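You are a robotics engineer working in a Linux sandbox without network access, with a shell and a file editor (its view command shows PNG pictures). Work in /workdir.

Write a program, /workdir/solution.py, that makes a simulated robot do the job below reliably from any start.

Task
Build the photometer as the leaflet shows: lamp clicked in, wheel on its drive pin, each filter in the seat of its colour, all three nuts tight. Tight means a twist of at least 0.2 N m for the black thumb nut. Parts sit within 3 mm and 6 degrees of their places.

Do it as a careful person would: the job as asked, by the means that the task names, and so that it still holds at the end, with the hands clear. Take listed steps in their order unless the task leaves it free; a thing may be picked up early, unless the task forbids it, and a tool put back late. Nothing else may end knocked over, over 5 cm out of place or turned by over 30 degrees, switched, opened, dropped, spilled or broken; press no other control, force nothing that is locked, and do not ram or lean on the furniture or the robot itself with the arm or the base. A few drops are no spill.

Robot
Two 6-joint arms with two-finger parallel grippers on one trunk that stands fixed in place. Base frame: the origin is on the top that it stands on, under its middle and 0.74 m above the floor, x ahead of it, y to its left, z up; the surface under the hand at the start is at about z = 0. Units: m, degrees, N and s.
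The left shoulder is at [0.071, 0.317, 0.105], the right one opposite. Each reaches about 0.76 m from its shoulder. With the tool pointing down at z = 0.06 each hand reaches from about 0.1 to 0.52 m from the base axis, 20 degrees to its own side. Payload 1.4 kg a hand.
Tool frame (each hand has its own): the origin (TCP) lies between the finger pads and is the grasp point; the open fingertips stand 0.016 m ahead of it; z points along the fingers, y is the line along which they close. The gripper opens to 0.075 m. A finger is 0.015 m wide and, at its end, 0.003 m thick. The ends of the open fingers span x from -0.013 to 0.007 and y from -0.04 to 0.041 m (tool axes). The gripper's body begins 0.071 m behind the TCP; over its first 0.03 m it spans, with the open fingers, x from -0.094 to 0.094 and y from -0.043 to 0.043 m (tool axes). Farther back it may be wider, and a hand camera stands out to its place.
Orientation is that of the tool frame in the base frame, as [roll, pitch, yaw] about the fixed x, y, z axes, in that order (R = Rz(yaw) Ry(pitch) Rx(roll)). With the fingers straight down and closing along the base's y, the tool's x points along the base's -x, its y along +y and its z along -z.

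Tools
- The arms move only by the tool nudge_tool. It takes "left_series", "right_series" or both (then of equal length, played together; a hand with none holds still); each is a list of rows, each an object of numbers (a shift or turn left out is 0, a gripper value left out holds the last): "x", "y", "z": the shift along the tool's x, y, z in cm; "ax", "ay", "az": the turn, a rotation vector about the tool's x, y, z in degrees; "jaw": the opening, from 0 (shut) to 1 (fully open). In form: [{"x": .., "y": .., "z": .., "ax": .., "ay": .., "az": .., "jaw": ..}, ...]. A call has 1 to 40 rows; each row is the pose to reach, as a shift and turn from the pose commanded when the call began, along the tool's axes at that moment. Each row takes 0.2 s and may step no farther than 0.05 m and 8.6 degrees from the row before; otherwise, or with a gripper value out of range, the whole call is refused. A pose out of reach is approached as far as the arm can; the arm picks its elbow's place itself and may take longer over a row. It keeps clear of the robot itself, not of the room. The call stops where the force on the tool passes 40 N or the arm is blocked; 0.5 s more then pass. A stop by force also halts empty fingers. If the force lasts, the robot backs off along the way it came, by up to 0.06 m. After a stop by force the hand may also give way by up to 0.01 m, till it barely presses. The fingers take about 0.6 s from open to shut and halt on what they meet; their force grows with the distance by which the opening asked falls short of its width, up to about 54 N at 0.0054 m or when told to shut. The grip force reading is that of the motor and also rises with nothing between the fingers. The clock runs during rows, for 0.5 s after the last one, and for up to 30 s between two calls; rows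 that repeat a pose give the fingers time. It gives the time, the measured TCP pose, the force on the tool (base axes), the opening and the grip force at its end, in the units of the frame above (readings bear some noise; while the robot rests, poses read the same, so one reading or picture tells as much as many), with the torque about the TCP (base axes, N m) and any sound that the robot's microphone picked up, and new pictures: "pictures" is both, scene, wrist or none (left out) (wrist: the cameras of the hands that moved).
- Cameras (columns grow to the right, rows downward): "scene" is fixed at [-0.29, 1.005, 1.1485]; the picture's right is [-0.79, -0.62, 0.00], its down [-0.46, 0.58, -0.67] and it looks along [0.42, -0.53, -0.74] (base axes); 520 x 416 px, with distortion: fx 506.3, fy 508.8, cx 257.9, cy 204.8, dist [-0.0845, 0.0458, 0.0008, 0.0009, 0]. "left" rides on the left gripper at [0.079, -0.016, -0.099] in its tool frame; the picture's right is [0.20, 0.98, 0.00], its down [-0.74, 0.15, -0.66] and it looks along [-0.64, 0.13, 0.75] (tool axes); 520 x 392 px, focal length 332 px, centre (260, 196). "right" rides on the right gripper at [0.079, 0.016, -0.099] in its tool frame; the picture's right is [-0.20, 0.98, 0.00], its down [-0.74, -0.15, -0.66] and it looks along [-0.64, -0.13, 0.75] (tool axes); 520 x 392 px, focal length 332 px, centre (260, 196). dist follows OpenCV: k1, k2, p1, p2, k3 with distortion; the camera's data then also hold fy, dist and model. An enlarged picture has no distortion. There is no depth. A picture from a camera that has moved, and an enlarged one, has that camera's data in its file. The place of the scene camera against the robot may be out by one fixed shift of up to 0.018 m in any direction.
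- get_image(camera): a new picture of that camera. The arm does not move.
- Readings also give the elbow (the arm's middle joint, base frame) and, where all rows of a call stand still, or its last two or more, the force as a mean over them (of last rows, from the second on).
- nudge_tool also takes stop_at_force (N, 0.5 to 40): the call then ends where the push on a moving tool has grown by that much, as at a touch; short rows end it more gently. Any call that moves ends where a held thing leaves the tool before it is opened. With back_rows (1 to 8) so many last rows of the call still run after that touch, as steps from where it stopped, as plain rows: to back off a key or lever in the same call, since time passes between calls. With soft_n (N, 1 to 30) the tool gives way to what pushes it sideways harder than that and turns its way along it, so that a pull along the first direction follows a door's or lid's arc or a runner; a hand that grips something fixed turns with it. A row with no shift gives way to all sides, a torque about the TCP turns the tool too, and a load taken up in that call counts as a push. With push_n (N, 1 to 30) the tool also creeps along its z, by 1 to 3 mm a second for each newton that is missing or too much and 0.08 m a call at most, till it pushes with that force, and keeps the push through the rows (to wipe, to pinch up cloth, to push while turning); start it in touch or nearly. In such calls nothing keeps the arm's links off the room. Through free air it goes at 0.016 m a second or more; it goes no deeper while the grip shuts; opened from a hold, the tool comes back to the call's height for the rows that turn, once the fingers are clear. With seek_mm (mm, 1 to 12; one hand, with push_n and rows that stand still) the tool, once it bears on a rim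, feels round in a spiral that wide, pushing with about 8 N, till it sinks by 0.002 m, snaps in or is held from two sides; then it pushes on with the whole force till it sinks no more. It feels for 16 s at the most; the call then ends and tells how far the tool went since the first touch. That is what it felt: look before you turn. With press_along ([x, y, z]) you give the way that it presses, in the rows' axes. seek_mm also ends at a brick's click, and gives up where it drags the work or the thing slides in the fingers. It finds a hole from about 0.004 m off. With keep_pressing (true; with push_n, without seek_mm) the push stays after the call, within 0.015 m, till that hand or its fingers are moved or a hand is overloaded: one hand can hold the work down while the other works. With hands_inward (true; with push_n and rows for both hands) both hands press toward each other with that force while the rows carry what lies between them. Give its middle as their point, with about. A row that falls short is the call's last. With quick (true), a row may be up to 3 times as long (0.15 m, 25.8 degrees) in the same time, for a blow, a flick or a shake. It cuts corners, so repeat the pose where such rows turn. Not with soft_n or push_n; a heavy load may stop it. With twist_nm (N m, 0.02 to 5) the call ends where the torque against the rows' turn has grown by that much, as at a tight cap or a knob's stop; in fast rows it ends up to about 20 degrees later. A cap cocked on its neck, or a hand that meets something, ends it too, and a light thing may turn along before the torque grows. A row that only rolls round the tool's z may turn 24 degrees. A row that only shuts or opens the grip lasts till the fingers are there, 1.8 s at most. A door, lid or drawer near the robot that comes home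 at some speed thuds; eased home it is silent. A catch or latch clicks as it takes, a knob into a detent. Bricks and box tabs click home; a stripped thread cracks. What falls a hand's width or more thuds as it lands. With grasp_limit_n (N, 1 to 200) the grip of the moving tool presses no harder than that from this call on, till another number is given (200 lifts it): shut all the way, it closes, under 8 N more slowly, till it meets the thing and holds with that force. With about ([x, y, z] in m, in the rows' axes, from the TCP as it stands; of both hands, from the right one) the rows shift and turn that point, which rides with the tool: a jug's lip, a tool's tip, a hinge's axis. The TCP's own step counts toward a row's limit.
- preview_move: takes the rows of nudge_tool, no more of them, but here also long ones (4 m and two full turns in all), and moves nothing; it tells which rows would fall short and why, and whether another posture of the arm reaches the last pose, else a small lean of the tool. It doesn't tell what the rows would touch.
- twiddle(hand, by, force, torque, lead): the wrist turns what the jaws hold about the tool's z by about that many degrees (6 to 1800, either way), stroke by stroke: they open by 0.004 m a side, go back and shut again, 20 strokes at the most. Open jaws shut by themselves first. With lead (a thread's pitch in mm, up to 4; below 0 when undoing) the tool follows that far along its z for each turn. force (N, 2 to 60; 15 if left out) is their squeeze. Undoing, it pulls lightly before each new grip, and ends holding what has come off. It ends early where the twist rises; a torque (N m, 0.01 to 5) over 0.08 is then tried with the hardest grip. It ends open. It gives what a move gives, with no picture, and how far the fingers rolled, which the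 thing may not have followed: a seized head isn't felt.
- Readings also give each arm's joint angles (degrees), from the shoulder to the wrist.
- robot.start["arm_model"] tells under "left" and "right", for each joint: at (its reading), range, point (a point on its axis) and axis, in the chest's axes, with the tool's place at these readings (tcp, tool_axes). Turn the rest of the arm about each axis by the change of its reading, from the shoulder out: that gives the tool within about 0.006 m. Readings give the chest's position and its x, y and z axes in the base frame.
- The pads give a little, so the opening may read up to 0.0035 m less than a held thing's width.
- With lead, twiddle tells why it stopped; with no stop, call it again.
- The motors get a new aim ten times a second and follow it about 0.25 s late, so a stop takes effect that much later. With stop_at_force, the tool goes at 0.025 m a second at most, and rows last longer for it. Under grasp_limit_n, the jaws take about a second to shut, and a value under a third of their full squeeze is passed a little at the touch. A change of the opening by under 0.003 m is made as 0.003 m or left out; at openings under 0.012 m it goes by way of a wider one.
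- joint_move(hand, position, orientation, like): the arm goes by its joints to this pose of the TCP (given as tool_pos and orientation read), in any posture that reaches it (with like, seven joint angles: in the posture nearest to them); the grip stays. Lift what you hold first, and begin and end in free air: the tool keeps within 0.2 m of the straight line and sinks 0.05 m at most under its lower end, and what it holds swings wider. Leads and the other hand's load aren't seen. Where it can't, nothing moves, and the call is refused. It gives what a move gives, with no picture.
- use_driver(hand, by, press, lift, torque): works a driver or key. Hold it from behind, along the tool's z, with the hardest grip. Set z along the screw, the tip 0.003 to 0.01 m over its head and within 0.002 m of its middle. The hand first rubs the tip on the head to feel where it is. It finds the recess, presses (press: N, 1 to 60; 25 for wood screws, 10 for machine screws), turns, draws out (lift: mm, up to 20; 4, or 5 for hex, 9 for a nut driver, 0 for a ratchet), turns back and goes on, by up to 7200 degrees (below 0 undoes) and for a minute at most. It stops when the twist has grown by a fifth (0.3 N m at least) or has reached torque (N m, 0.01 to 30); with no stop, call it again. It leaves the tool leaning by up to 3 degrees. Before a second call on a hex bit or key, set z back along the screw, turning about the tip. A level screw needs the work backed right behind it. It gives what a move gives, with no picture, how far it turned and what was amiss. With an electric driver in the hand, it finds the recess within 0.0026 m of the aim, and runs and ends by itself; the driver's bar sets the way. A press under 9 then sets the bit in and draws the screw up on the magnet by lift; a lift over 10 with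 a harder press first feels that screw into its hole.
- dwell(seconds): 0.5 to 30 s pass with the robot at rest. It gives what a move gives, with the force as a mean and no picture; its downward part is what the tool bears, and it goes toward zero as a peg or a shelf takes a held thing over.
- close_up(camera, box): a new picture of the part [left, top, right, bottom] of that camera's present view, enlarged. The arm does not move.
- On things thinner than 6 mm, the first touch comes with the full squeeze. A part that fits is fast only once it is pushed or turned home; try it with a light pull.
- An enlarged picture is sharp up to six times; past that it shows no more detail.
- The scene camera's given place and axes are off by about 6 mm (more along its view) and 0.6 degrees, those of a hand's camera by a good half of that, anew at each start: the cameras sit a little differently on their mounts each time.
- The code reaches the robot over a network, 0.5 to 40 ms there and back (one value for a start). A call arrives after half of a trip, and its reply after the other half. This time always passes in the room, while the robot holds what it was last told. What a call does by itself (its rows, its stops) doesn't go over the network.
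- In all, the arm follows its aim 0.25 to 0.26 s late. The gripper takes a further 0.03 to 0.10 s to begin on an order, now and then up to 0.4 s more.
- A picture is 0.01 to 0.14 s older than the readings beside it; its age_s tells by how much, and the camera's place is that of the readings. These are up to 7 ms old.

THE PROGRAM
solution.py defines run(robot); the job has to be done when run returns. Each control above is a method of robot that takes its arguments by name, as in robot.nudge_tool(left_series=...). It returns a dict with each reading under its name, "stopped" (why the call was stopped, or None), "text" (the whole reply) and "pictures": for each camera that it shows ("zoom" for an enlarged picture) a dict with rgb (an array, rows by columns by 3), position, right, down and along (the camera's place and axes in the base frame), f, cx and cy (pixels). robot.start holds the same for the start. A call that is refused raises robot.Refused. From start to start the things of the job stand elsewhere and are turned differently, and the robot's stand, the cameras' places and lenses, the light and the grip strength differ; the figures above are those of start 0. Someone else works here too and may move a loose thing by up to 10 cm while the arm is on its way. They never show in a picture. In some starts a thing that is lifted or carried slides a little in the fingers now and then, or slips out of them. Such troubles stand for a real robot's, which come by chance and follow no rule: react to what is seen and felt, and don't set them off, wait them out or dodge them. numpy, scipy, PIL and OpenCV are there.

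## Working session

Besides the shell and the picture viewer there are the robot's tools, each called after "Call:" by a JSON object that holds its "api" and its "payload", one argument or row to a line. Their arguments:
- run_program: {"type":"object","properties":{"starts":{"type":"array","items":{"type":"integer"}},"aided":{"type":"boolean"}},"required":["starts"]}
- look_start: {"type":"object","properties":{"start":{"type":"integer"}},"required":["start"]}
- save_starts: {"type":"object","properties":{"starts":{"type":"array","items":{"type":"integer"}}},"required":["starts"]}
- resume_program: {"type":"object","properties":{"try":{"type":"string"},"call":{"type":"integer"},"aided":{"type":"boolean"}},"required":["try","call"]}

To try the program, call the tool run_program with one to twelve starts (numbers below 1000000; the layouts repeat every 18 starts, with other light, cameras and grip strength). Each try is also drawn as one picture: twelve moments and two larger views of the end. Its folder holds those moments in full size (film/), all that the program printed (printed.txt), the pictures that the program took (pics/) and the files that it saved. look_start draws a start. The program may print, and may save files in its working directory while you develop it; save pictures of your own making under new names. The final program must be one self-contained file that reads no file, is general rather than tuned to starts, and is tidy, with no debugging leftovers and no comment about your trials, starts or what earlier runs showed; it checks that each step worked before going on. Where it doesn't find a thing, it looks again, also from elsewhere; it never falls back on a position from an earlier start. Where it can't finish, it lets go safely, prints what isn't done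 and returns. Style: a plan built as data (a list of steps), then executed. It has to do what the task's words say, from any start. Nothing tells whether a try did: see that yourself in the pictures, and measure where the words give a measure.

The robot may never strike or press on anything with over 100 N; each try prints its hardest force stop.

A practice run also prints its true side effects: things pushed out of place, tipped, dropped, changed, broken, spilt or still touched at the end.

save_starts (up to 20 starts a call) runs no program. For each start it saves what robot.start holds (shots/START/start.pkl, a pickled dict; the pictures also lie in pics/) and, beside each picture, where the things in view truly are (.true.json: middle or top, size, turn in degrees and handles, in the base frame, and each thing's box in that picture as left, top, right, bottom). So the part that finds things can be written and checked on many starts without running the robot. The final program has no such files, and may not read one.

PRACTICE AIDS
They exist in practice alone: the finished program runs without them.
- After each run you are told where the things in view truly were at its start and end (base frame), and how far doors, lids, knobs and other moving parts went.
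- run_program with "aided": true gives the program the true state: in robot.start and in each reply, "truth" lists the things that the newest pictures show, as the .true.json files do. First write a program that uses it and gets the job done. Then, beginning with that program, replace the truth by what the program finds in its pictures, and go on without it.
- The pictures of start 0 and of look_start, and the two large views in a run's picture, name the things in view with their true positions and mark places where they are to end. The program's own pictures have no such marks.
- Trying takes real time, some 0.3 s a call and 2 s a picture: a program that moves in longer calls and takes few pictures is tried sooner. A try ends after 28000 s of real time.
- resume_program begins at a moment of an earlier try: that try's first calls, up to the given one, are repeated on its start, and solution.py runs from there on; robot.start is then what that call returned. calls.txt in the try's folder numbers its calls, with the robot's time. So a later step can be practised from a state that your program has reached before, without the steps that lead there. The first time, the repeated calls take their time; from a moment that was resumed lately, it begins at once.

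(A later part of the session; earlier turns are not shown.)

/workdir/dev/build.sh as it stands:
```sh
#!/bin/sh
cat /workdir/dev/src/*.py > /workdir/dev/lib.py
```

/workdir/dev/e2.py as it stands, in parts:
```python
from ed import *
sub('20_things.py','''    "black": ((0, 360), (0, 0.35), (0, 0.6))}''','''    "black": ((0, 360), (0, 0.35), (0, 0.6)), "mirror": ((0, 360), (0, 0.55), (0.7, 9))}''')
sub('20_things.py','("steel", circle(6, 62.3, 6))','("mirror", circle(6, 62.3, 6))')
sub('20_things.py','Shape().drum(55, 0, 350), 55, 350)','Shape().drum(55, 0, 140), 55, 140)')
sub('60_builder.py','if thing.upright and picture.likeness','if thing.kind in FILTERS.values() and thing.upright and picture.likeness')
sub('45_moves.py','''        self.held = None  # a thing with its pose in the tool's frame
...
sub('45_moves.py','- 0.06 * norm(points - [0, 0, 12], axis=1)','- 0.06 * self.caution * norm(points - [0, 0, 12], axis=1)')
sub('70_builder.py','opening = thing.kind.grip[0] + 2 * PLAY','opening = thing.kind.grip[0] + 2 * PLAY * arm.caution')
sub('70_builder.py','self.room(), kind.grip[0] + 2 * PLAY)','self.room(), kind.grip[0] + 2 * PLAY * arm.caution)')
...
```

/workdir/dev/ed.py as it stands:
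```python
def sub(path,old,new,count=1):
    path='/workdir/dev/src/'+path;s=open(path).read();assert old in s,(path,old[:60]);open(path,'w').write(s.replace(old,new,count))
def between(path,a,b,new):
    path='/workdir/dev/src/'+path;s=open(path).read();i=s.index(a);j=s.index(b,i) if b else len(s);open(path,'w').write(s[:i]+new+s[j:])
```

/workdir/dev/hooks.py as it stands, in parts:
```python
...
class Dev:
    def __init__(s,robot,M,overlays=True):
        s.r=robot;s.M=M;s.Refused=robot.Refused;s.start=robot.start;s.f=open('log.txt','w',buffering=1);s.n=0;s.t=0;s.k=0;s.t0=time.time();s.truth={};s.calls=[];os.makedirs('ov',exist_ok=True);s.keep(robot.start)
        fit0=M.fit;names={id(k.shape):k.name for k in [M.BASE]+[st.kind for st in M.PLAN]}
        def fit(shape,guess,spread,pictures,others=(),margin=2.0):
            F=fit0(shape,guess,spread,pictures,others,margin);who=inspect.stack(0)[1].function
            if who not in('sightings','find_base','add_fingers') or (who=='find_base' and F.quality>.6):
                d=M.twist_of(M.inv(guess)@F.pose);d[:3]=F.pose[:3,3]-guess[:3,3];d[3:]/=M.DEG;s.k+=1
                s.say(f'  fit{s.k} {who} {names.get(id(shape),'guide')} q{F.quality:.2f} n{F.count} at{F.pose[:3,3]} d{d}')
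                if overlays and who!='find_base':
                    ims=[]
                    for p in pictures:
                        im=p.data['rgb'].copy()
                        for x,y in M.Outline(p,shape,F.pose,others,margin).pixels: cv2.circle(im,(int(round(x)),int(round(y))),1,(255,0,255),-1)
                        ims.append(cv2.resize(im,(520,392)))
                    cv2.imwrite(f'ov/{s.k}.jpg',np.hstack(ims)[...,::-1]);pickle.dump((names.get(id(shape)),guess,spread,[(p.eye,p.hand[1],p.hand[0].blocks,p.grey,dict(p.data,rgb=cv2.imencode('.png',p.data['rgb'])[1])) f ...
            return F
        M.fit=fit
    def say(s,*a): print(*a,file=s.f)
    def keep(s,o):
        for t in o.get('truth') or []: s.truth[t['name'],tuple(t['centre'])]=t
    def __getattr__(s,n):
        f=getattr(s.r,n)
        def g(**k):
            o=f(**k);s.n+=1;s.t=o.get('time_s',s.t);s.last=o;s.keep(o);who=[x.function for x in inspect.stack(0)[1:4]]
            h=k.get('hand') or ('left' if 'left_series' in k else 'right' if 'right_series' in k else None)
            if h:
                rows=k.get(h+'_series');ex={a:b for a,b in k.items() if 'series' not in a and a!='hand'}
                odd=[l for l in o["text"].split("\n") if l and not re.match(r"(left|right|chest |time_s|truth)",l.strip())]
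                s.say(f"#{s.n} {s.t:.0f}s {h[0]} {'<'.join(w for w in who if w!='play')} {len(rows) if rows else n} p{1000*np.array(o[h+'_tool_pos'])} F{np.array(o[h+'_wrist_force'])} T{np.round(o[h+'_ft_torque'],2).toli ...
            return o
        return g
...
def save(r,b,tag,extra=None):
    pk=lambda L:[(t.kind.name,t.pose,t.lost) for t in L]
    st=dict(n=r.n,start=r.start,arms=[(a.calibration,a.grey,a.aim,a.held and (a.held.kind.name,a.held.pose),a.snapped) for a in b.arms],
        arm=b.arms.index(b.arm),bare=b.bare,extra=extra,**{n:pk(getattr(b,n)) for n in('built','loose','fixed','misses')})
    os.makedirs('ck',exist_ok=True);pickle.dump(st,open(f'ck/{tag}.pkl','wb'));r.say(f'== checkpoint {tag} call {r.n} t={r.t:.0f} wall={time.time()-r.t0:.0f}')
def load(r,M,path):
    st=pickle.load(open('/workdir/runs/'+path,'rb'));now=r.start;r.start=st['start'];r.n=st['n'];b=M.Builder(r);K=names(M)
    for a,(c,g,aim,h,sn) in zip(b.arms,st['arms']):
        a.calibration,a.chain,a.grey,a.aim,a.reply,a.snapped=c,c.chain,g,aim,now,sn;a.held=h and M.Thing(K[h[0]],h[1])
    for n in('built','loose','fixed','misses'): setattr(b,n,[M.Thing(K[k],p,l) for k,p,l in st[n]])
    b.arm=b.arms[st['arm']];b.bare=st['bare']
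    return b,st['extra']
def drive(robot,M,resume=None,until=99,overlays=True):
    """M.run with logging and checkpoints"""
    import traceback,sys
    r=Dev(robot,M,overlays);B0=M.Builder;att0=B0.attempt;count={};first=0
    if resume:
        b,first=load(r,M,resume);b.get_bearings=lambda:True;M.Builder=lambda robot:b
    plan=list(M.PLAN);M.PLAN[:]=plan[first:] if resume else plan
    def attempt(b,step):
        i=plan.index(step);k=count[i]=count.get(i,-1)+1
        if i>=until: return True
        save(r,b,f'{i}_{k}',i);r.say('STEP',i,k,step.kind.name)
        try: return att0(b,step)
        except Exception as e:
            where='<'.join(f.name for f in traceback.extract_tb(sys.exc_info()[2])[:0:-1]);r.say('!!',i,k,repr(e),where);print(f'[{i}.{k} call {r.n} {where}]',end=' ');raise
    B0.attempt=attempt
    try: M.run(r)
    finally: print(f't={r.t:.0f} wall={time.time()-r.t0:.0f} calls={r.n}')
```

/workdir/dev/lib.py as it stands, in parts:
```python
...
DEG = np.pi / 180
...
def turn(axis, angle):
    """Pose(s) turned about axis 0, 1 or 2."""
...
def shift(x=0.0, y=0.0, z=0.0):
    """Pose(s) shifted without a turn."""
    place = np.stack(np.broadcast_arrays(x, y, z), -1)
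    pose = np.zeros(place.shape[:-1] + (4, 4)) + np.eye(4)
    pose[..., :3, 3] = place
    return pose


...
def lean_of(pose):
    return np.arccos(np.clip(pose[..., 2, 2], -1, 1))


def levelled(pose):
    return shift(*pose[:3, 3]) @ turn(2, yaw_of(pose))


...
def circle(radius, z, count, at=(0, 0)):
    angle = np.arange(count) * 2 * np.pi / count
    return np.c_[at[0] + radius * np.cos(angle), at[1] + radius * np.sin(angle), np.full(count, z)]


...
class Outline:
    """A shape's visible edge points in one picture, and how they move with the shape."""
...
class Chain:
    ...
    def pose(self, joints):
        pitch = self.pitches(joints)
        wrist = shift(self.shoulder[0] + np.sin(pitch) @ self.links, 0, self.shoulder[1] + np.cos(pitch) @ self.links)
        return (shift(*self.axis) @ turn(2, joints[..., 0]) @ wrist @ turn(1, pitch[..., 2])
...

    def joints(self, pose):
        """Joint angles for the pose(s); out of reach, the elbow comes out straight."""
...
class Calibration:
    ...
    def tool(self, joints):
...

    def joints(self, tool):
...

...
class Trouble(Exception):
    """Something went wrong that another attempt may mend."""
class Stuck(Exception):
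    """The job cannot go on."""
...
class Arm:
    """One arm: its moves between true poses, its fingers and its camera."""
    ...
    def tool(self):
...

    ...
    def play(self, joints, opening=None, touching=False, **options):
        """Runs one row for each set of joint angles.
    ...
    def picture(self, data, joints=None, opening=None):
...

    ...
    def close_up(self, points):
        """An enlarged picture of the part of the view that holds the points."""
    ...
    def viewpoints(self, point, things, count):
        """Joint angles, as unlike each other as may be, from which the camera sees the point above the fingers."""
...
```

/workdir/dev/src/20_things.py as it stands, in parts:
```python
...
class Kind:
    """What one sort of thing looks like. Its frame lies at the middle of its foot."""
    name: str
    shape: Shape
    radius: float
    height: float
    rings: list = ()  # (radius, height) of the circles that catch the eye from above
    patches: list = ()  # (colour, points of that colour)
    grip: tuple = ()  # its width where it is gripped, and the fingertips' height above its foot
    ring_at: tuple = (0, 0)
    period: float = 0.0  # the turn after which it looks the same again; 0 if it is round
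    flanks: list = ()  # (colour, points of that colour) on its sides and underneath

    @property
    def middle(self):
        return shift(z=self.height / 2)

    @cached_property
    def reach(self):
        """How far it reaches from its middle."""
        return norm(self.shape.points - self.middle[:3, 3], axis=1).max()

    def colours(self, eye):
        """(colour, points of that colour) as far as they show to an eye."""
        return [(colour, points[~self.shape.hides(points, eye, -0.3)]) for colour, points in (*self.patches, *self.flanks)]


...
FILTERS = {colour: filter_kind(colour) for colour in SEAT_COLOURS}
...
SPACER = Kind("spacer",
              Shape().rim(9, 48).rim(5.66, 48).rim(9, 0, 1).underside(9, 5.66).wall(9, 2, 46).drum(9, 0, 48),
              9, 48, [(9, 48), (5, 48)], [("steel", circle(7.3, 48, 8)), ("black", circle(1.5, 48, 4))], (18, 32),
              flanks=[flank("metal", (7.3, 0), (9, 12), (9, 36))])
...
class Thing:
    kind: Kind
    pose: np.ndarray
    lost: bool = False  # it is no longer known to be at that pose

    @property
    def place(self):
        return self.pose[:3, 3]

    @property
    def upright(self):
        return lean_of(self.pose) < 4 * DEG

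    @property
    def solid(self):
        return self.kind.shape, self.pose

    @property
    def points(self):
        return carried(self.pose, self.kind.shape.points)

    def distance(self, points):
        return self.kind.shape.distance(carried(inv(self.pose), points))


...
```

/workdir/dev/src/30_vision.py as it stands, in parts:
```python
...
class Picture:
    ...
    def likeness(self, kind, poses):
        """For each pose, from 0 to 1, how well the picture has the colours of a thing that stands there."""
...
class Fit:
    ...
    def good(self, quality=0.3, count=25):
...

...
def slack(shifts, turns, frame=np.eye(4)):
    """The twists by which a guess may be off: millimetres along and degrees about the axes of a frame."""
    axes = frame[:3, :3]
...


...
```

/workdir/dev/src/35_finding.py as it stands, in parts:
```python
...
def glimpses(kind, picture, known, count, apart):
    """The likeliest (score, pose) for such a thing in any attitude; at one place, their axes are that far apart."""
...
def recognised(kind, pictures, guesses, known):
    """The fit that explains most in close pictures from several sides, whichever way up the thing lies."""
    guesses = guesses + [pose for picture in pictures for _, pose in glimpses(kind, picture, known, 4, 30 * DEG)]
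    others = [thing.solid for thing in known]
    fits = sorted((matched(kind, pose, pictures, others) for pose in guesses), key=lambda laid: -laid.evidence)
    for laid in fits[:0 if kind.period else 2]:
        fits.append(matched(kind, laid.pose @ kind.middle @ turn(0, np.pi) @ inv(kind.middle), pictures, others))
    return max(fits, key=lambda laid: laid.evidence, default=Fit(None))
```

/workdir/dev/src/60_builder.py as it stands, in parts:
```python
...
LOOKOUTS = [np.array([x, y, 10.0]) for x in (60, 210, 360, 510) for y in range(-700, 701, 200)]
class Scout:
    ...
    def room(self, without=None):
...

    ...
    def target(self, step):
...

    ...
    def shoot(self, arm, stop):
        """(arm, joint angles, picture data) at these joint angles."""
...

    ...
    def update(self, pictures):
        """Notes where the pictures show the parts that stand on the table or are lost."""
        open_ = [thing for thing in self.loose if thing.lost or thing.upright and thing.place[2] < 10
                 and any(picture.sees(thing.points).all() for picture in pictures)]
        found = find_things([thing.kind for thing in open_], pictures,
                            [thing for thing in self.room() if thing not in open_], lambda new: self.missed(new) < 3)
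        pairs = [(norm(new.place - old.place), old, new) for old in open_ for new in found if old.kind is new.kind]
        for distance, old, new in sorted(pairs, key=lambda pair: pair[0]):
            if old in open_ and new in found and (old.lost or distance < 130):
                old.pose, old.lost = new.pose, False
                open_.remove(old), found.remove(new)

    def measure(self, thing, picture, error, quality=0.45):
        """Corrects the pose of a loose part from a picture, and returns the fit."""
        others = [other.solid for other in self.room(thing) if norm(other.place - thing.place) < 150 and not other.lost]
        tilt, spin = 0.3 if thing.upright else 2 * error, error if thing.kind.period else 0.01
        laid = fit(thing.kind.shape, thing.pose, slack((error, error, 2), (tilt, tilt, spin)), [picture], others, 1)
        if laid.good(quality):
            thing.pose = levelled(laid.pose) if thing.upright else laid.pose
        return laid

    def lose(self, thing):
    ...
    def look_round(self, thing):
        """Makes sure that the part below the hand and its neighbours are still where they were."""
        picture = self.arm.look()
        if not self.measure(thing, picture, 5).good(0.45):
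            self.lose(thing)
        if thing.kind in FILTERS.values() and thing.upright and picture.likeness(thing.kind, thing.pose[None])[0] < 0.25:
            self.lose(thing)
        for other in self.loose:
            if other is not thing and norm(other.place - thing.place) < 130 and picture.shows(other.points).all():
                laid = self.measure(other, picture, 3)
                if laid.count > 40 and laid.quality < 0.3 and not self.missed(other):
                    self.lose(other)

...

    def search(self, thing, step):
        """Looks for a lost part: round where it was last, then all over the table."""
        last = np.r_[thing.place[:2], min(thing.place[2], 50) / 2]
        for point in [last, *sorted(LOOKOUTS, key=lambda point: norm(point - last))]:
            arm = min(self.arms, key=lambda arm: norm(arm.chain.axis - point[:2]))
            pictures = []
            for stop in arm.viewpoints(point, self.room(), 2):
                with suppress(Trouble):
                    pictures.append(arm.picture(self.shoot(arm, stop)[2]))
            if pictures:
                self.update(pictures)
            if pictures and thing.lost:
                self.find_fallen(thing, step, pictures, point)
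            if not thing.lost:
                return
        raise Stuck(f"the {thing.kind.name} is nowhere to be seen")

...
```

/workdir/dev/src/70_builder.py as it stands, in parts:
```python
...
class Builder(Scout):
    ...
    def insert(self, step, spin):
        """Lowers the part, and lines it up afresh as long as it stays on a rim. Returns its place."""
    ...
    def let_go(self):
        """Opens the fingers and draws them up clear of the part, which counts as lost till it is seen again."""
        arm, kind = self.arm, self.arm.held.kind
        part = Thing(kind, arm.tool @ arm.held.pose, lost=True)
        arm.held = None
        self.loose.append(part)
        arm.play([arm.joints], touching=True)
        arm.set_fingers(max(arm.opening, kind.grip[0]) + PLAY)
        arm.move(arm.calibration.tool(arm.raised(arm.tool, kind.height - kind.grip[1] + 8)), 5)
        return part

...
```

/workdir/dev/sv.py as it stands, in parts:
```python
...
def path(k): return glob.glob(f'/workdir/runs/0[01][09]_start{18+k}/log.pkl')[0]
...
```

```bash
cd /workdir/dev; cp -r src src_v3; cat > e1.py <<'EOF'
from ed import *
sub('20_things.py','''    lost: bool = False  # it is no longer known to be at that pose
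''','''    lost: bool = False  # it is no longer known to be at that pose
    tumbled: bool = False  # it may lie any way up
''')
sub('20_things.py','''    @property
    def upright(self):''','''    @property
    def middle(self):
        return (self.pose @ self.kind.middle)[:3, 3]

    @property
    def upright(self):''')
sub('20_things.py','''    @cached_property
    def reach(self):''','''    @property
    def flip(self):
        return self.middle @ turn(0, np.pi) @ inv(self.middle)

    @cached_property
    def reach(self):''')
sub('35_finding.py','laid.pose @ kind.middle @ turn(0, np.pi) @ inv(kind.middle)','laid.pose @ kind.flip')
sub('60_builder.py','old.pose, old.lost = new.pose, False','old.pose, old.lost = new.pose, old.tumbled')
sub('60_builder.py','''        open_ = [thing for thing in self.loose if thing.lost or thing.upright and thing.place[2] < 10
''','''        open_ = [thing for thing in self.loose if thing.lost or not thing.tumbled and thing.place[2] < 10
''')
sub('60_builder.py','''        tilt, spin = 0.3 if thing.upright else 2 * error, error if thing.kind.period else 0.01
        laid = fit(thing.kind.shape, thing.pose, slack((error, error, 2), (tilt, tilt, spin)), [picture], others, 1)
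        if laid.good(quality):
            thing.pose = levelled(laid.pose) if thing.upright else laid.pose
        return laid
''','''        spin = error if thing.kind.period else 0.01
        spread = (slack(error, (error, error, spin), thing.kind.middle) if thing.tumbled
                  else slack((error, error, 2), (0.3, 0.3, spin)))
        laid = fit(thing.kind.shape, thing.pose, spread, [picture], others, 1)
        if laid.good(quality):
            thing.pose = laid.pose if thing.tumbled else levelled(laid.pose)
        return laid
''')
sub('60_builder.py',"if thing.kind in FILTERS.values() and thing.upright and picture.likeness(thing.kind, thing.pose[None])[0] < 0.25:",
 "if thing.kind in FILTERS.values() and not thing.tumbled and picture.likeness(thing.kind, thing.pose[None])[0] < 0.25:")
between('60_builder.py','    def search(self, thing, step):',None,'''    def views(self, point, count):
        """Brings a camera to one view of the point after the other."""
        for arm in sorted(self.arms, key=lambda arm: norm(arm.chain.axis - point[:2])):
            stops = arm.viewpoints(point, self.room(), count)
            for stop in stops:
                with suppress(Trouble):
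                    yield arm.picture(self.shoot(arm, stop)[2])
            if stops:
                return

    def known(self, point, radius):
        return [thing for thing in self.room() if not thing.lost and norm((thing.place - point)[:2]) < radius]

    def examine(self, thing, lead, quality):
        """Looks closely from three sides whether a lost part lies about there. If so, notes how it lies."""
        kind, pictures, laid = thing.kind, [], Fit(lead.pose)
        for _ in self.views(lead.middle, 3):
            ball = Thing(kind, laid.pose).middle + (kind.reach + 12) * np.r_[np.eye(3), -np.eye(3)]
            pictures.append(self.arm.close_up(ball))
            laid = recognised(kind, pictures, [lead.pose, laid.pose][:len(pictures)], self.known(lead.place, 200))
            if not laid.good(quality - 0.12):
                break
        if laid.good(quality):
            thing.pose = laid.pose @ kind.flip if kind is SPACER and lean_of(laid.pose) > 100 * DEG else laid.pose
            thing.lost, thing.tumbled = False, lean_of(thing.pose) > 6 * DEG or thing.place[2] > 12
            thing.pose = thing.pose if thing.tumbled else levelled(thing.pose)

    def leads(self, thing, step, pictures):
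        """Where a lost part might be: where it was last seen or held, in its place, and where the pictures hint."""
        poses = [thing.pose]
        if thing.kind is step.kind and norm((self.target(step) - thing.pose)[:2, 3]) < 60:
            poses.insert(0, shift(z=max(step.stop, step.ledge) / 2) @ self.target(step))
        hints = [hint for picture in pictures for hint in glimpses(thing.kind, picture, self.known(thing.place, 2000), 3, np.pi)]
        poses += [pose for _, pose in sorted(hints, key=lambda hint: -hint[0])[:4]]
        return [Thing(thing.kind, pose) for pose in poses]

    def search(self, thing, step):
        """Looks for a lost part: round where it was last, then all over the table, and then once more."""
        last = np.r_[thing.place[:2], min(thing.place[2], 50) / 2]
        for quality in (0.5, 0.4):
            tried = []
            for point in [last, *sorted(LOOKOUTS, key=lambda point: norm(point - last))]:
                pictures = list(self.views(point, 2))
                self.update(pictures)
                for lead in self.leads(thing, step, pictures) if thing.lost else ():
                    if thing.lost and all(norm(lead.middle - other.middle) > 12 for other in tried):
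                        tried.append(lead)
                        self.examine(thing, lead, quality)
                if not thing.lost:
                    return
        raise Stuck(f"the {thing.kind.name} is nowhere to be seen")
''')
sub('70_builder.py','Thing(kind, arm.tool @ arm.held.pose, lost=True)','Thing(kind, arm.tool @ arm.held.pose, lost=True, tumbled=True)')
EOF
python e1.py; grep -n "upright" src/*.py
```

```text
src/10_geometry.py:86:        """The two outlines of an upright cylinder."""
src/10_geometry.py:91:        """A solid upright cylinder."""
src/20_things.py:195:    def upright(self):
src/20_things.py:211:    """One shape for all these upright things, in the given frame."""
src/70_builder.py:284:        """A pose for the held part on the bare table, as upright as may be, from which it can go to its place."""
```

```bash
cd /workdir/dev; cat > e1.py <<'EOF'
from ed import *
sub('60_builder.py','thing.lost or not thing.tumbled and thing.place[2] < 10\n                 and any(','thing.lost or not thing.tumbled\n                 and any(')
sub('60_builder.py','''        spread = (slack(error, (error, error, spin), thing.kind.middle) if thing.tumbled
                  else slack((error, error, 2), (0.3, 0.3, spin)))
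''','''        spread = (slack((error, error, 2), (0.3, 0.3, spin)) if thing.upright
                  else slack(error, (error, error, spin), thing.kind.middle))
''')
sub('60_builder.py','laid.pose if thing.tumbled else levelled(laid.pose)','levelled(laid.pose) if thing.upright else laid.pose')
between('60_builder.py','            thing.lost, thing.tumbled = False',None,'''            thing.pose = levelled(thing.pose) if lean_of(thing.pose) < 6 * DEG else thing.pose
            thing.lost, thing.tumbled = False, not thing.upright or thing.place[2] > 12

    def leads(self, thing, step):
        """Where a lost part might be: in its place, where it was let go, round there, and all over the table."""
        kind, last = thing.kind, Thing(thing.kind, thing.pose)
        if thing.tumbled:
            if kind is step.kind and norm((self.target(step) - last.pose)[:2, 3]) < 60:
                yield shift(z=max(step.stop, step.ledge) / 2) @ self.target(step)
            yield last.pose
        below = np.r_[last.place[:2], min(last.place[2], 50) / 2]
        for point in [below, *sorted(LOOKOUTS, key=lambda point: norm(point - below))]:
            pictures = list(self.views(point, 2))
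            self.update(pictures)
            yield thing.pose
            hints = sum((glimpses(kind, picture, self.known(point, 600), 3, np.pi) for picture in pictures), [])
            yield from [pose for _, pose in sorted(hints, key=lambda hint: -hint[0])[:4]]

    def search(self, thing, step):
        """Follows up the leads till a lost part is found; in a second round a poorer likeness will do."""
        for quality in (0.5, 0.4):
            tried = []
            for lead in (Thing(thing.kind, pose) for pose in self.leads(thing, step)):
                if thing.lost and all(norm(lead.middle - other.middle) > 12 for other in tried):
                    tried.append(lead)
                    self.examine(thing, lead, quality)
                if not thing.lost:
                    return
        raise Stuck(f"the {thing.kind.name} is nowhere to be seen")
''')
EOF
python e1.py
python - <<'EOF'
s=open('hooks.py').read()
s=s.replace("[(t.kind.name,t.pose,t.lost) for t in L]","[(t.kind.name,t.pose,t.lost,t.tumbled) for t in L]")
s=s.replace("[M.Thing(K[k],p,l) for k,p,l in st[n]]","[M.Thing(K[k],*rest) for k,*rest in st[n]]")
s=s.replace("not in('sightings','find_base','add_fingers')","not in('sightings','find_base','add_fingers','matched')")
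s=s.replace("        M.fit=fit\n","""        M.fit=fit
        rec0=M.recognised
        def recognised(kind,pictures,guesses,known):
            t=time.time();F=rec0(kind,pictures,guesses,known);s.k+=1
            s.say(f'  rec{s.k} {kind.name} {len(pictures)}p q{F.quality:.2f} n{F.count} lead{(guesses[0]@kind.middle)[:3,3]} mid{(F.pose@kind.middle)[:3,3]} lean{M.lean_of(F.pose)/M.DEG:.0f} {time.time()-t:.0f}s')
            ims=[]
            for p in pictures:
                im=p.data['rgb'].copy()
                for x,y in M.Outline(p,kind.shape,F.pose,[k.solid for k in known],1).pixels: cv2.circle(im,(int(round(x)),int(round(y))),1,(255,0,255),-1)
                ims.append(cv2.resize(im,(520,392)))
            cv2.imwrite(f'ov/{s.k}.jpg',np.hstack(ims)[...,::-1])
            return F
        M.recognised=recognised
""")
s=s.replace("def drive(robot,M,resume=None,until=99,overlays=True):","""def sabotage(r,M,chance,seed,once=True):
    '''let go of the part somewhere on its carry'''
    rng=np.random.default_rng(seed);run0=M.Arm.run;done={}
    def run(a,joints,opening=None):
        st=inspect.stack(0);key=getattr(r,'step',None)
        if a.held and st[1].function=='convey' and st[2].function=='attempt' and key not in done:
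            done[key]=1
            if rng.random()<(chance(key) if callable(chance) else chance):
                n=int(rng.integers(3,len(joints)));w=a.opening
                a.play(list(joints[:n]),[0]*(n-1)+[w+12]);a.play([a.joints],0)
                r.say('SABOTAGE',a.held.kind.name,n,len(joints),(a.tool@a.held.pose)[:3,3]);raise M.Trouble('dropped on purpose')
        return run0(a,joints,opening)
    M.Arm.run=run
def drive(robot,M,resume=None,until=99,overlays=True,drops=0,prepare=None):""")
s=s.replace("b.get_bearings=lambda:True;","b.get_bearings=lambda:True;prepare and prepare(b);")
s=s.replace("    plan=list(M.PLAN)","    if drops: sabotage(r,M,drops,int(time.time()*1e3)%100000)\n    plan=list(M.PLAN)")
s=s.replace("        if i>=until: return True\n","        r.step=i\n        if i>=until: return True\n")
open('hooks.py','w').write(s)
EOF
sh build.sh
cat > ../solution.py <<'EOF'
import sys; sys.path.insert(0,'/workdir/dev')
import lib as M,hooks
def run(robot): hooks.drive(robot,M,resume='030_start60/ck/18_1.pkl')
EOF
grep -n "18_1" ../runs/030_start60/log.txt; python -c "import lib"
```

```text
859:== checkpoint 18_1 call 812 t=1253 wall=2177
```

Call:
{"api": "resume_program", "payload": {
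  "try": "030_start60",
  "call": 812
}}

```text
start 60: the program ran to its end; ended at 1810 s after 439 calls; force stops 0; side effects: none; picture: runs/032_start60/film.png
truly, at the start (base frame, m): white lamp diffuser middle [0.281, -0.053, 0.011], turned -118.0 degrees; filter wheel middle [0.449, 0.474, 0.01], turned -5.0 degrees; red colour filter middle [0.15, 0.489, 0.012], turned -117.0 degrees; orange colour filter middle [0.127, 0.558, 0.012], turned -117.0 degrees; yellow colour filter middle [0.196, 0.578, 0.012], turned -117.0 degrees; green colour filter middle [0.081, 0.469, 0.012], turned -117.0 degrees; teal colour filter middle [0.15, 0.602, 0.012], turned -117.0 degrees; blue colour filter middle [0.128, 0.445, 0.012], turned -117.0 degrees; purple colour filter middle [0.104, 0.513, 0.012], turned -117.0 degrees; white colour filter middle [0.173, 0.534, 0.012], turned -117.0 degrees; spacer tube middle [0.257, -0.097, 0.028], turned -118.0 degrees; spacer tube middle [0.233, -0.141, 0.028], turned -118.0 degrees; blue vial bridge middle [0.441, 0.105, 0.012], turned -176.0 degrees; brown standard vial middle [0.082, 0.147, 0.027], turned 159.0 degrees; black sensor hood middle [0.364, 0.6, 0.031], turned -105.0 degrees; black thumb nut middle [0.235, -0.028, 0.012], turned -118.0 degrees
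truly, at the end (base frame, m): filter wheel middle [0.285, 0.28, 0.066], turned -92.0 degrees; blue colour filter middle [0.252, 0.315, 0.068], turned 170.0 degrees; purple colour filter middle [0.236, 0.282, 0.068], turned -128.0 degrees; spacer tube middle [0.218, 0.232, 0.056], turned -29.0 degrees; blue vial bridge middle [0.286, 0.232, 0.092], turned 89.0 degrees; black thumb nut middle [0.285, 0.28, 0.084], turned -148.0 degrees; steel parts tray middle [0.139, 0.523, 0.006], turned -117.0 degrees; photometer base middle [0.285, 0.25, 0.05], turned -90.0 degrees; steel parts tray middle [0.246, -0.062, 0.006], turned -118.0 degrees
[18.0 call 1115 lose<look_round<take<attempt] Trying again: the hood is not where it was.
[18.1 call 1140 take<attempt] Trying again: the fingers do not get round the hood.
[18.2 call 1151 take<attempt] Trying again: the fingers do not get round the hood.
[18.3 call 1162 take<attempt] Trying again: the fingers do not get round the hood.
[18.4 call 1173 take<attempt] Trying again: the fingers do not get round the hood.
[18.5 call 1184 take<attempt] Trying again: the fingers do not get round the hood.
[18.6 call 1195 take<attempt] Trying again: the fingers do not get round the hood.
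[18.7 call 1206 take<attempt] Trying again: the fingers do not get round the hood.
[18.8 call 1217 take<attempt] Trying again: the fingers do not get round the hood.
[18.9 call 1228 take<attempt] Trying again: the fingers do not get round the hood.
[18.10 call 1239 take<attempt] Trying again: the fingers do not get round the hood.
[18.11 call 1250 take<attempt] Trying again: the fingers do not get round the hood.
Stopped, because too many attempts have failed. Not put in: hood.
t=1810 wall=850 calls=1251
```

```bash
cd /workdir/runs/032_start60; grep -v "travel\|^#.*rest" log.txt | cut -c1-200 | head -120
```

```text
== checkpoint 18_0 call 812 t=0 wall=0
STEP 18 0 hood
#813 1254s l let_go<attempt 1 p[287.9 227.1 214.8] F[-1.   0.1  0.2] T[0.0, -0.02, -0.01] o0.0 
#814 1255s l set_fingers<let_go 1 p[287.9 227.2 214.8] F[-0.2  0.4 -0.1] T[-0.01, 0.01, -0.01] o53.6 
#815 1257s l run<move 7 p[289.9 226.1 242.6] F[-3.3  0.8 -5. ] T[-0.04, -0.06, 0.02] o53.6 
  rec1 hood 1p q0.27 n110 lead[275.5 234.3 127. ] mid[ 95.7 287.2  27.2] lean131 1s
  rec2 hood 1p q0.47 n246 lead[277.5 234.5 184.4] mid[576.1 210.6  31.5] lean135 2s
  rec3 hood 1p q0.31 n244 lead[179.7 209.2 111. ] mid[183.2 192.  106.3] lean116 1s
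  rec4 hood 1p q0.39 n55 lead[291.3 353.4  85. ] mid[302.2 304.7  83.9] lean82 1s
  rec5 hood 2p q0.32 n267 lead[291.3 353.4  85. ] mid[285.2 332.1  79.3] lean93 4s
  rec6 hood 1p q0.25 n216 lead[205.8 176.3  55. ] mid[257.3 170.7  48.9] lean99 1s
  rec7 hood 1p q0.58 n182 lead[153.7 178.8  25. ] mid[186.2 180.1  56.7] lean127 1s
  rec8 hood 2p q0.25 n333 lead[153.7 178.8  25. ] mid[213.2 195.9  58.7] lean106 4s
  rec9 hood 1p q0.00 n1 lead[131.6 288.9  85. ] mid[ 40.5 367.9  55. ] lean122 1s
  rec10 hood 1p q0.00 n1 lead[-25.  302.9  25. ] mid[ 24.8 365.5  25. ] lean136 0s
  rec11 hood 1p q0.42 n193 lead[121.1 433.5  25. ] mid[121.  444.9  25.8] lean111 1s
  rec12 hood 2p q0.41 n386 lead[121.1 433.5  25. ] mid[120.6 444.8  24.6] lean111 3s
  rec13 hood 3p q0.41 n578 lead[121.1 433.5  25. ] mid[120.1 444.5  23.7] lean111 6s
  rec14 hood 1p q0.60 n159 lead[238.8 357.   85. ] mid[180.2 541.9  24.8] lean107 2s
  rec15 hood 2p q0.53 n377 lead[238.8 357.   85. ] mid[179.6 542.7  23. ] lean107 4s
  rec16 hood 3p q0.47 n578 lead[238.8 357.   85. ] mid[173.8 543.1  24.7] lean110 7s
  rec17 hood 1p q0.43 n209 lead[477.5 324.9 111. ] mid[484.7 298.9 109.8] lean122 1s
  rec18 hood 2p q0.42 n451 lead[477.5 324.9 111. ] mid[488.8 300.3 102.1] lean122 2s
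  rec19 hood 3p q0.37 n696 lead[477.5 324.9 111. ] mid[489.6 300.  100.6] lean123 5s
  rec20 hood 1p q0.01 n71 lead[531.7 427.6  85. ] mid[531.7 427.6  85. ] lean22 0s
  rec21 hood 1p q0.25 n179 lead[487.2 260.5  85. ] mid[483.3 285.5 104.6] lean131 1s
  rec22 hood 1p q0.21 n99 lead[443.7 174.7  25. ] mid[494.7 188.9 106.4] lean60 1s
  rec23 hood 1p q0.41 n246 lead[488.9  67.3  85. ] mid[483.7  72.4  96.3] lean126 1s
  rec24 hood 2p q0.37 n467 lead[488.9  67.3  85. ] mid[482.8  72.2  98.4] lean125 4s
  rec25 hood 1p q0.39 n190 lead[486.1 189.5 111. ] mid[516.4 202.7 113.8] lean111 1s
  rec26 hood 2p q0.25 n377 lead[486.1 189.5 111. ] mid[516.5 202.9 113.7] lean111 4s
  rec27 hood 1p q0.44 n198 lead[488.9  90.2  85. ] mid[498.2  64.5  62.1] lean139 1s
  rec28 hood 2p q0.28 n343 lead[488.9  90.2  85. ] mid[498.2  64.3  65.8] lean33 4s
  rec29 hood 1p q0.55 n245 lead[306.  -73.3  25. ] mid[ 55.3 221.8  11.3] lean94 1s
  rec30 hood 2p q0.48 n490 lead[306.  -73.3  25. ] mid[ 54.5 224.1   6.7] lean95 3s
  rec31 hood 3p q0.46 n735 lead[306.  -73.3  25. ] mid[ 54.3 224.6   5.7] lean95 6s
  rec32 hood 1p q0.43 n245 lead[315. -33.  25.] mid[ 63.9 226.4  23.4] lean113 1s
  rec33 hood 2p q0.46 n490 lead[315. -33.  25.] mid[ 54.9 221.5  11.4] lean95 2s
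  rec34 hood 3p q0.44 n735 lead[315. -33.  25.] mid[ 54.2 223.4   7.1] lean95 5s
  rec35 hood 1p q0.61 n88 lead[ 61.1 231.   25. ] mid[ 61.  224.9  31.5] lean77 1s
  rec36 hood 2p q0.33 n391 lead[ 61.1 231.   25. ] mid[ 61.2 224.9  34. ] lean105 3s
  rec37 hood 1p q0.55 n87 lead[ 64.8 215.4  55. ] mid[ 63.2 226.7  26.7] lean76 1s
  rec38 hood 2p q0.52 n179 lead[ 64.8 215.4  55. ] mid[ 64.  224.4  32.7] lean76 3s
  rec39 hood 3p q0.49 n264 lead[ 64.8 215.4  55. ] mid[ 63.6 225.6  27.4] lean75 6s
  rec40 hood 1p q0.00 n1 lead[ 21.6 367.5  25. ] mid[ 21.6 367.5  25. ] lean70 0s
  rec41 hood 1p q0.00 n1 lead[ 29.8 377.9  55. ] mid[ 29.8 377.9  55. ] lean73 0s
  rec42 hood 1p q0.00 n1 lead[ 88.4 375.   55. ] mid[ 88.4 375.   55. ] lean102 0s
  rec43 hood 1p q0.51 n134 lead[475.5 127.6  85. ] mid[309.5 289.1  13.2] lean101 1s
  rec44 hood 2p q0.47 n454 lead[475.5 127.6  85. ] mid[338.3 278.8  85.5] lean97 3s
  rec45 hood 3p q0.46 n695 lead[475.5 127.6  85. ] mid[338.2 278.9  84.4] lean97 7s
  rec46 hood 1p q0.29 n212 lead[495.  239.7  85. ] mid[507.8 288.2 110.9] lean112 1s
  rec47 hood 1p q0.00 n1 lead[ 43.2 363.7  25. ] mid[ 43.2 363.7  25. ] lean68 0s
  rec48 hood 1p q0.00 n1 lead[ 44.9 380.4  25. ] mid[ 44.9 380.4  25. ] lean145 0s
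  rec49 hood 1p q0.33 n133 lead[676.1 690.6  25. ] mid[680.2 685.9  24.2] lean40 0s
  rec50 hood 1p q0.52 n171 lead[136.8 425.2  25. ] mid[250.4 507.1  22.8] lean51 1s
  rec51 hood 2p q0.51 n181 lead[136.8 425.2  25. ] mid[211.6 431.7  22.1] lean50 2s
  rec52 hood 3p q0.51 n359 lead[136.8 425.2  25. ] mid[145.1 463.4  24.4] lean123 4s
  fit53 measure hood q0.15 n306 at[104.  484.1  46.5] d[-17.7   9.1   5.4  14.1  -7.2   0. ]
!! 18 0 Trouble('the hood is not where it was') lose<look_round<take<attempt
== checkpoint 18_1 call 1115 t=1711 wall=656
STEP 18 1 hood
  rec54 hood 1p q0.64 n170 lead[145.1 463.4  24.4] mid[170.6 411.6  30.4] lean78 1s
  rec55 hood 2p q0.55 n405 lead[145.1 463.4  24.4] mid[170.3 411.4  29.6] lean78 3s
  rec56 hood 3p q0.51 n625 lead[145.1 463.4  24.4] mid[170.  411.2  29.3] lean79 6s
  fit57 measure hood q0.59 n243 at[197.9 401.6  24.2] d[0.7 3.9 1.1 0.6 0.1 0. ]
  fit58 measure hood q0.62 n243 at[198.1 402.2  23.8] d[ 0.3  0.7 -0.5  0.1  0.4  0. ]
#1134 1735s l run<move 20 p[141.9 437.4 134.3] F[3.  1.2 0. ] T[0.05, 0.02, 0.01] o62.3 
#1135 1735s l run<move 20 p[141.8 437.4 134.2] F[2.4 1.9 0.6] T[0.02, -0.02, 0.01] o62.3 
  fit59 measure hood q0.61 n243 at[198.8 402.4  25.5] d[0.6 0.2 1.7 1.  0.7 0. ]
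#1137 1736s l run<move 20 p[141.8 437.3 134.2] F[1.7 1.5 0.1] T[0.02, 0.0, 0.04] o62.3 
#1138 1737s l run<move 20 p[141.8 437.3 134.2] F[2.3 1.1 1.7] T[0.02, 0.02, 0.05] o62.3 
#1139 1738s l run<move 20 p[141.8 437.3 134.2] F[2.2 1.1 1. ] T[0.05, 0.02, 0.02] o62.3 
#1140 1738s l run<move 20 p[141.8 437.3 134.2] F[1.5 1.5 1.3] T[0.02, 0.0, 0.0] o62.3 
!! 18 1 Trouble('the fingers do not get round the hood') take<attempt
== checkpoint 18_2 call 1140 t=1738 wall=703
STEP 18 2 hood
  fit60 measure hood q0.58 n243 at[198.  402.1  23.2] d[-0.8 -0.3 -2.2 -1.  -1.1 -0. ]
  fit61 measure hood q0.62 n243 at[197.9 402.2  22.4] d[-0.1  0.1 -0.8  0.1  0.4 -0. ]
#1145 1742s l run<move 20 p[141.7 437.2 134.2] F[2.1 0.4 0.4] T[0.07, 0.02, 0.0] o62.3 
#1146 1742s l run<move 20 p[141.7 437.2 134.2] F[ 1.7  1.  -1.3] T[0.03, 0.03, 0.03] o62.3 
  fit62 measure hood q0.63 n243 at[197.9 402.7  21.1] d[-0.   0.5 -1.4  0.1  0.   0. ]
#1148 1743s l run<move 20 p[141.7 437.2 134.2] F[1.1 0.6 0.4] T[0.03, 0.02, 0.05] o62.3 
#1149 1744s l run<move 20 p[141.7 437.2 134.2] F[1.3 1.1 1.5] T[0.03, 0.0, 0.0] o62.3 
#1150 1745s l run<move 20 p[141.7 437.2 134.2] F[1.3 0.4 0.3] T[0.06, 0.05, 0.05] o62.3 
#1151 1745s l run<move 20 p[141.6 437.2 134.2] F[2.1 1.3 0.9] T[0.07, 0.03, 0.01] o62.3 
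!! 18 2 Trouble('the fingers do not get round the hood') take<attempt
== checkpoint 18_3 call 1151 t=1745 wall=719
STEP 18 3 hood
  fit63 measure hood q0.59 n242 at[199.2 404.5  23.4] d[ 1.3  1.8  2.3 -0.2 -0.4 -0. ]
  fit64 measure hood q0.62 n242 at[198.8 403.8  22.9] d[-0.4 -0.8 -0.5  0.2  0.4  0. ]
#1156 1749s l run<move 20 p[141.6 437.1 134.2] F[2.1 1.1 0.9] T[0.09, 0.02, -0.01] o62.3 
#1157 1750s l run<move 20 p[141.6 437.1 134.2] F[ 0.6  0.6 -0.7] T[0.04, 0.04, 0.05] o62.3 
  fit65 measure hood q0.62 n242 at[199.2 403.8  24. ] d[ 0.4 -0.   1.1  0.6  0.8 -0. ]
#1159 1750s l run<move 20 p[141.6 437.1 134.2] F[1.7 0.8 0.1] T[0.03, 0.03, 0.06] o62.3 
#1160 1751s l run<move 20 p[141.6 437.1 134.2] F[0.4 0.5 0.3] T[0.01, 0.02, 0.02] o62.3 
#1161 1752s l run<move 20 p[141.6 437.1 134.2] F[1.1 0.5 0.3] T[0.03, 0.01, 0.02] o62.3 
#1162 1752s l run<move 20 p[141.6 437.1 134.2] F[0.1 0.6 0.8] T[0.07, -0.01, 0.04] o62.3 
!! 18 3 Trouble('the fingers do not get round the hood') take<attempt
== checkpoint 18_4 call 1162 t=1752 wall=734
STEP 18 4 hood
  fit66 measure hood q0.59 n242 at[198.9 403.3  24.9] d[-0.2 -0.4  0.9 -0.9 -1.2 -0. ]
  fit67 measure hood q0.62 n242 at[199.1 403.4  25.2] d[ 0.1  0.1  0.3  0.2  0.3 -0. ]
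#1167 1756s l run<move 20 p[141.6 437.1 134.2] F[0.9 0.8 1.6] T[0.03, 0.03, 0.01] o62.3 
#1168 1756s l run<move 20 p[141.6 437.1 134.2] F[ 0.8  1.1 -0.1] T[0.05, 0.02, 0.01] o62.3 
  fit68 measure hood q0.62 n242 at[199.  403.5  24.8] d[-0.1  0.1 -0.4  0.  -0.  -0. ]
#1170 1757s l run<move 20 p[141.6 437.  134.2] F[0.5 0.5 0. ] T[0.05, 0.03, 0.01] o62.3 
#1171 1758s l run<move 20 p[141.6 437.  134.2] F[ 0.4  0.3 -0.5] T[0.04, 0.05, 0.04] o62.3 
#1172 1759s l run<move 20 p[141.6 437.  134.2] F[ 0.4  0.2 -0.3] T[0.07, 0.04, 0.02] o62.3 
#1173 1760s l run<move 20 p[141.6 437.  134.2] F[0.6 0.5 0.4] T[0.02, 0.03, 0.0] o62.3 
!! 18 4 Trouble('the fingers do not get round the hood') take<attempt
== checkpoint 18_5 call 1173 t=1760 wall=749
STEP 18 5 hood
  fit69 measure hood q0.59 n235 at[200.  404.5  27.4] d[ 1.   1.   2.6 -0.2 -0.4 -0. ]
  fit70 measure hood q0.62 n239 at[199.5 403.9  26.6] d[-0.5 -0.6 -0.8  0.2  0.3 -0. ]
#1178 1763s l run<move 16 p[141.5 437.  134.2] F[1.9 0.1 0.5] T[0.02, 0.03, -0.01] o62.3 
#1179 1764s l run<move 16 p[141.5 437.  134.2] F[ 1.4 -0.1  0.1] T[0.01, 0.02, 0.02] o62.3 
  fit71 measure hood q0.63 n242 at[198.9 403.1  25.4] d[-0.6 -0.7 -1.2 -0.   0.1 -0. ]
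#1181 1764s l run<move 17 p[141.5 437.  134.2] F[ 1.2  0.2 -0.7] T[0.02, 0.01, 0.04] o62.3 
#1182 1765s l run<move 16 p[141.5 437.  134.2] F[ 1.   0.2 -0.2] T[-0.01, 0.02, 0.04] o62.3 
#1183 1766s l run<move 16 p[141.5 437.  134.2] F[1.8 0.6 0.5] T[0.03, 0.0, 0.03] o62.3 
```

View /workdir/runs/032_start60/film.png

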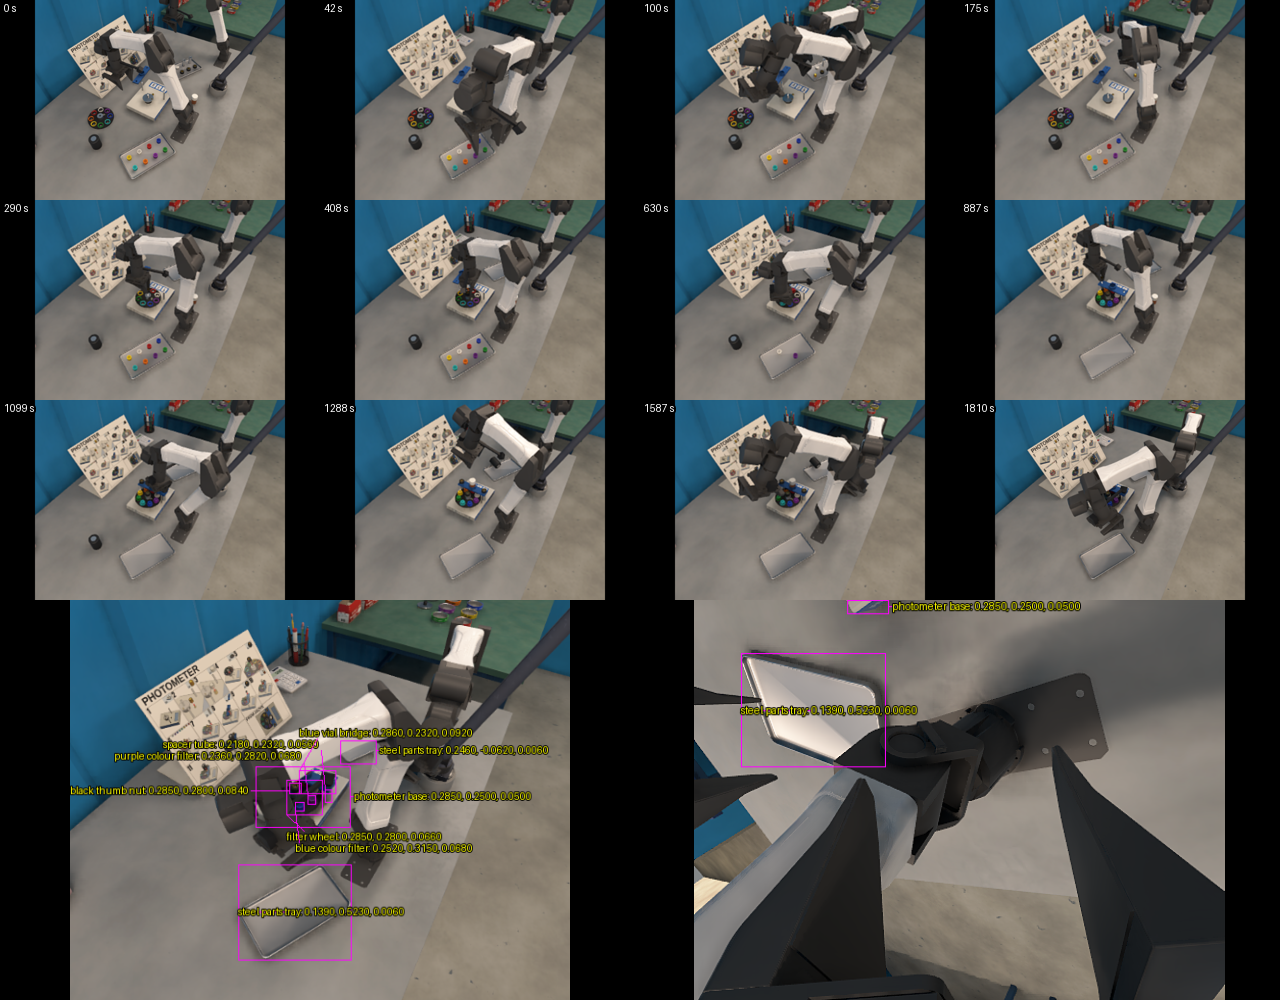

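```bash
cd /workdir/runs/032_start60; grep -n "rec28\|rec31" log.txt; sed -n '/rec28/,/rec31/p' log.txt | cut -c1-220; ls; tail -5 calls.txt | cut -c1-300; python - <<'EOF'
import sys;sys.path.insert(0,'/workdir/dev')
import cv2,numpy as np
ims=[cv2.imread(f'ov/{k}.jpg') for k in (13,16,31,39,45,56)]
cv2.imwrite('/workdir/v/a.png',np.vstack([np.hstack([cv2.resize(i,(780,196)) for i in ims[j:j+2]]) for j in (0,2,4)]))
EOF
```

```text
79:  rec28 hood 2p q0.28 n343 lead[488.9  90.2  85. ] mid[498.2  64.3  65.8] lean33 4s
86:  rec31 hood 3p q0.46 n735 lead[306.  -73.3  25. ] mid[ 54.3 224.6   5.7] lean95 6s
  rec28 hood 2p q0.28 n343 lead[488.9  90.2  85. ] mid[498.2  64.3  65.8] lean33 4s
#974 1547s l run<travel 16 p[288.5 504.6 320.4] F[1.  2.2 0.7] T[0.01, -0.05, -0.05] o74.9 
#975 1547s r run<travel 11 p[ 86.1 202.  194.4] F[-1.3  9.2  2.7] T[0.07, -0.03, -0.07] o74.9 
  rec29 hood 1p q0.55 n245 lead[306.  -73.3  25. ] mid[ 55.3 221.8  11.3] lean94 1s
#979 1550s r run<travel 20 p[ 86.1 201.8 194.4] F[-1.4  7.9  2.9] T[0.05, 0.02, -0.04] o74.9 
  rec30 hood 2p q0.48 n490 lead[306.  -73.3  25. ] mid[ 54.5 224.1   6.7] lean95 3s
#983 1554s r run<travel 22 p[ 86.2 201.6 194.5] F[-1.4  5.5  1.4] T[0.09, -0.02, -0.08] o74.9 
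  rec31 hood 3p q0.46 n735 lead[306.  -73.3  25. ] mid[ 54.3 224.6   5.7] lean95 6s
calls.txt
ck
film
film.png
log.txt
ov
pics
printed.txt
solution.py
1247 1806.9 s nudge_tool
1248 1807.6 s nudge_tool
1249 1808.3 s nudge_tool
1250 1809.0 s nudge_tool
1251 1809.8 s nudge_tool
```

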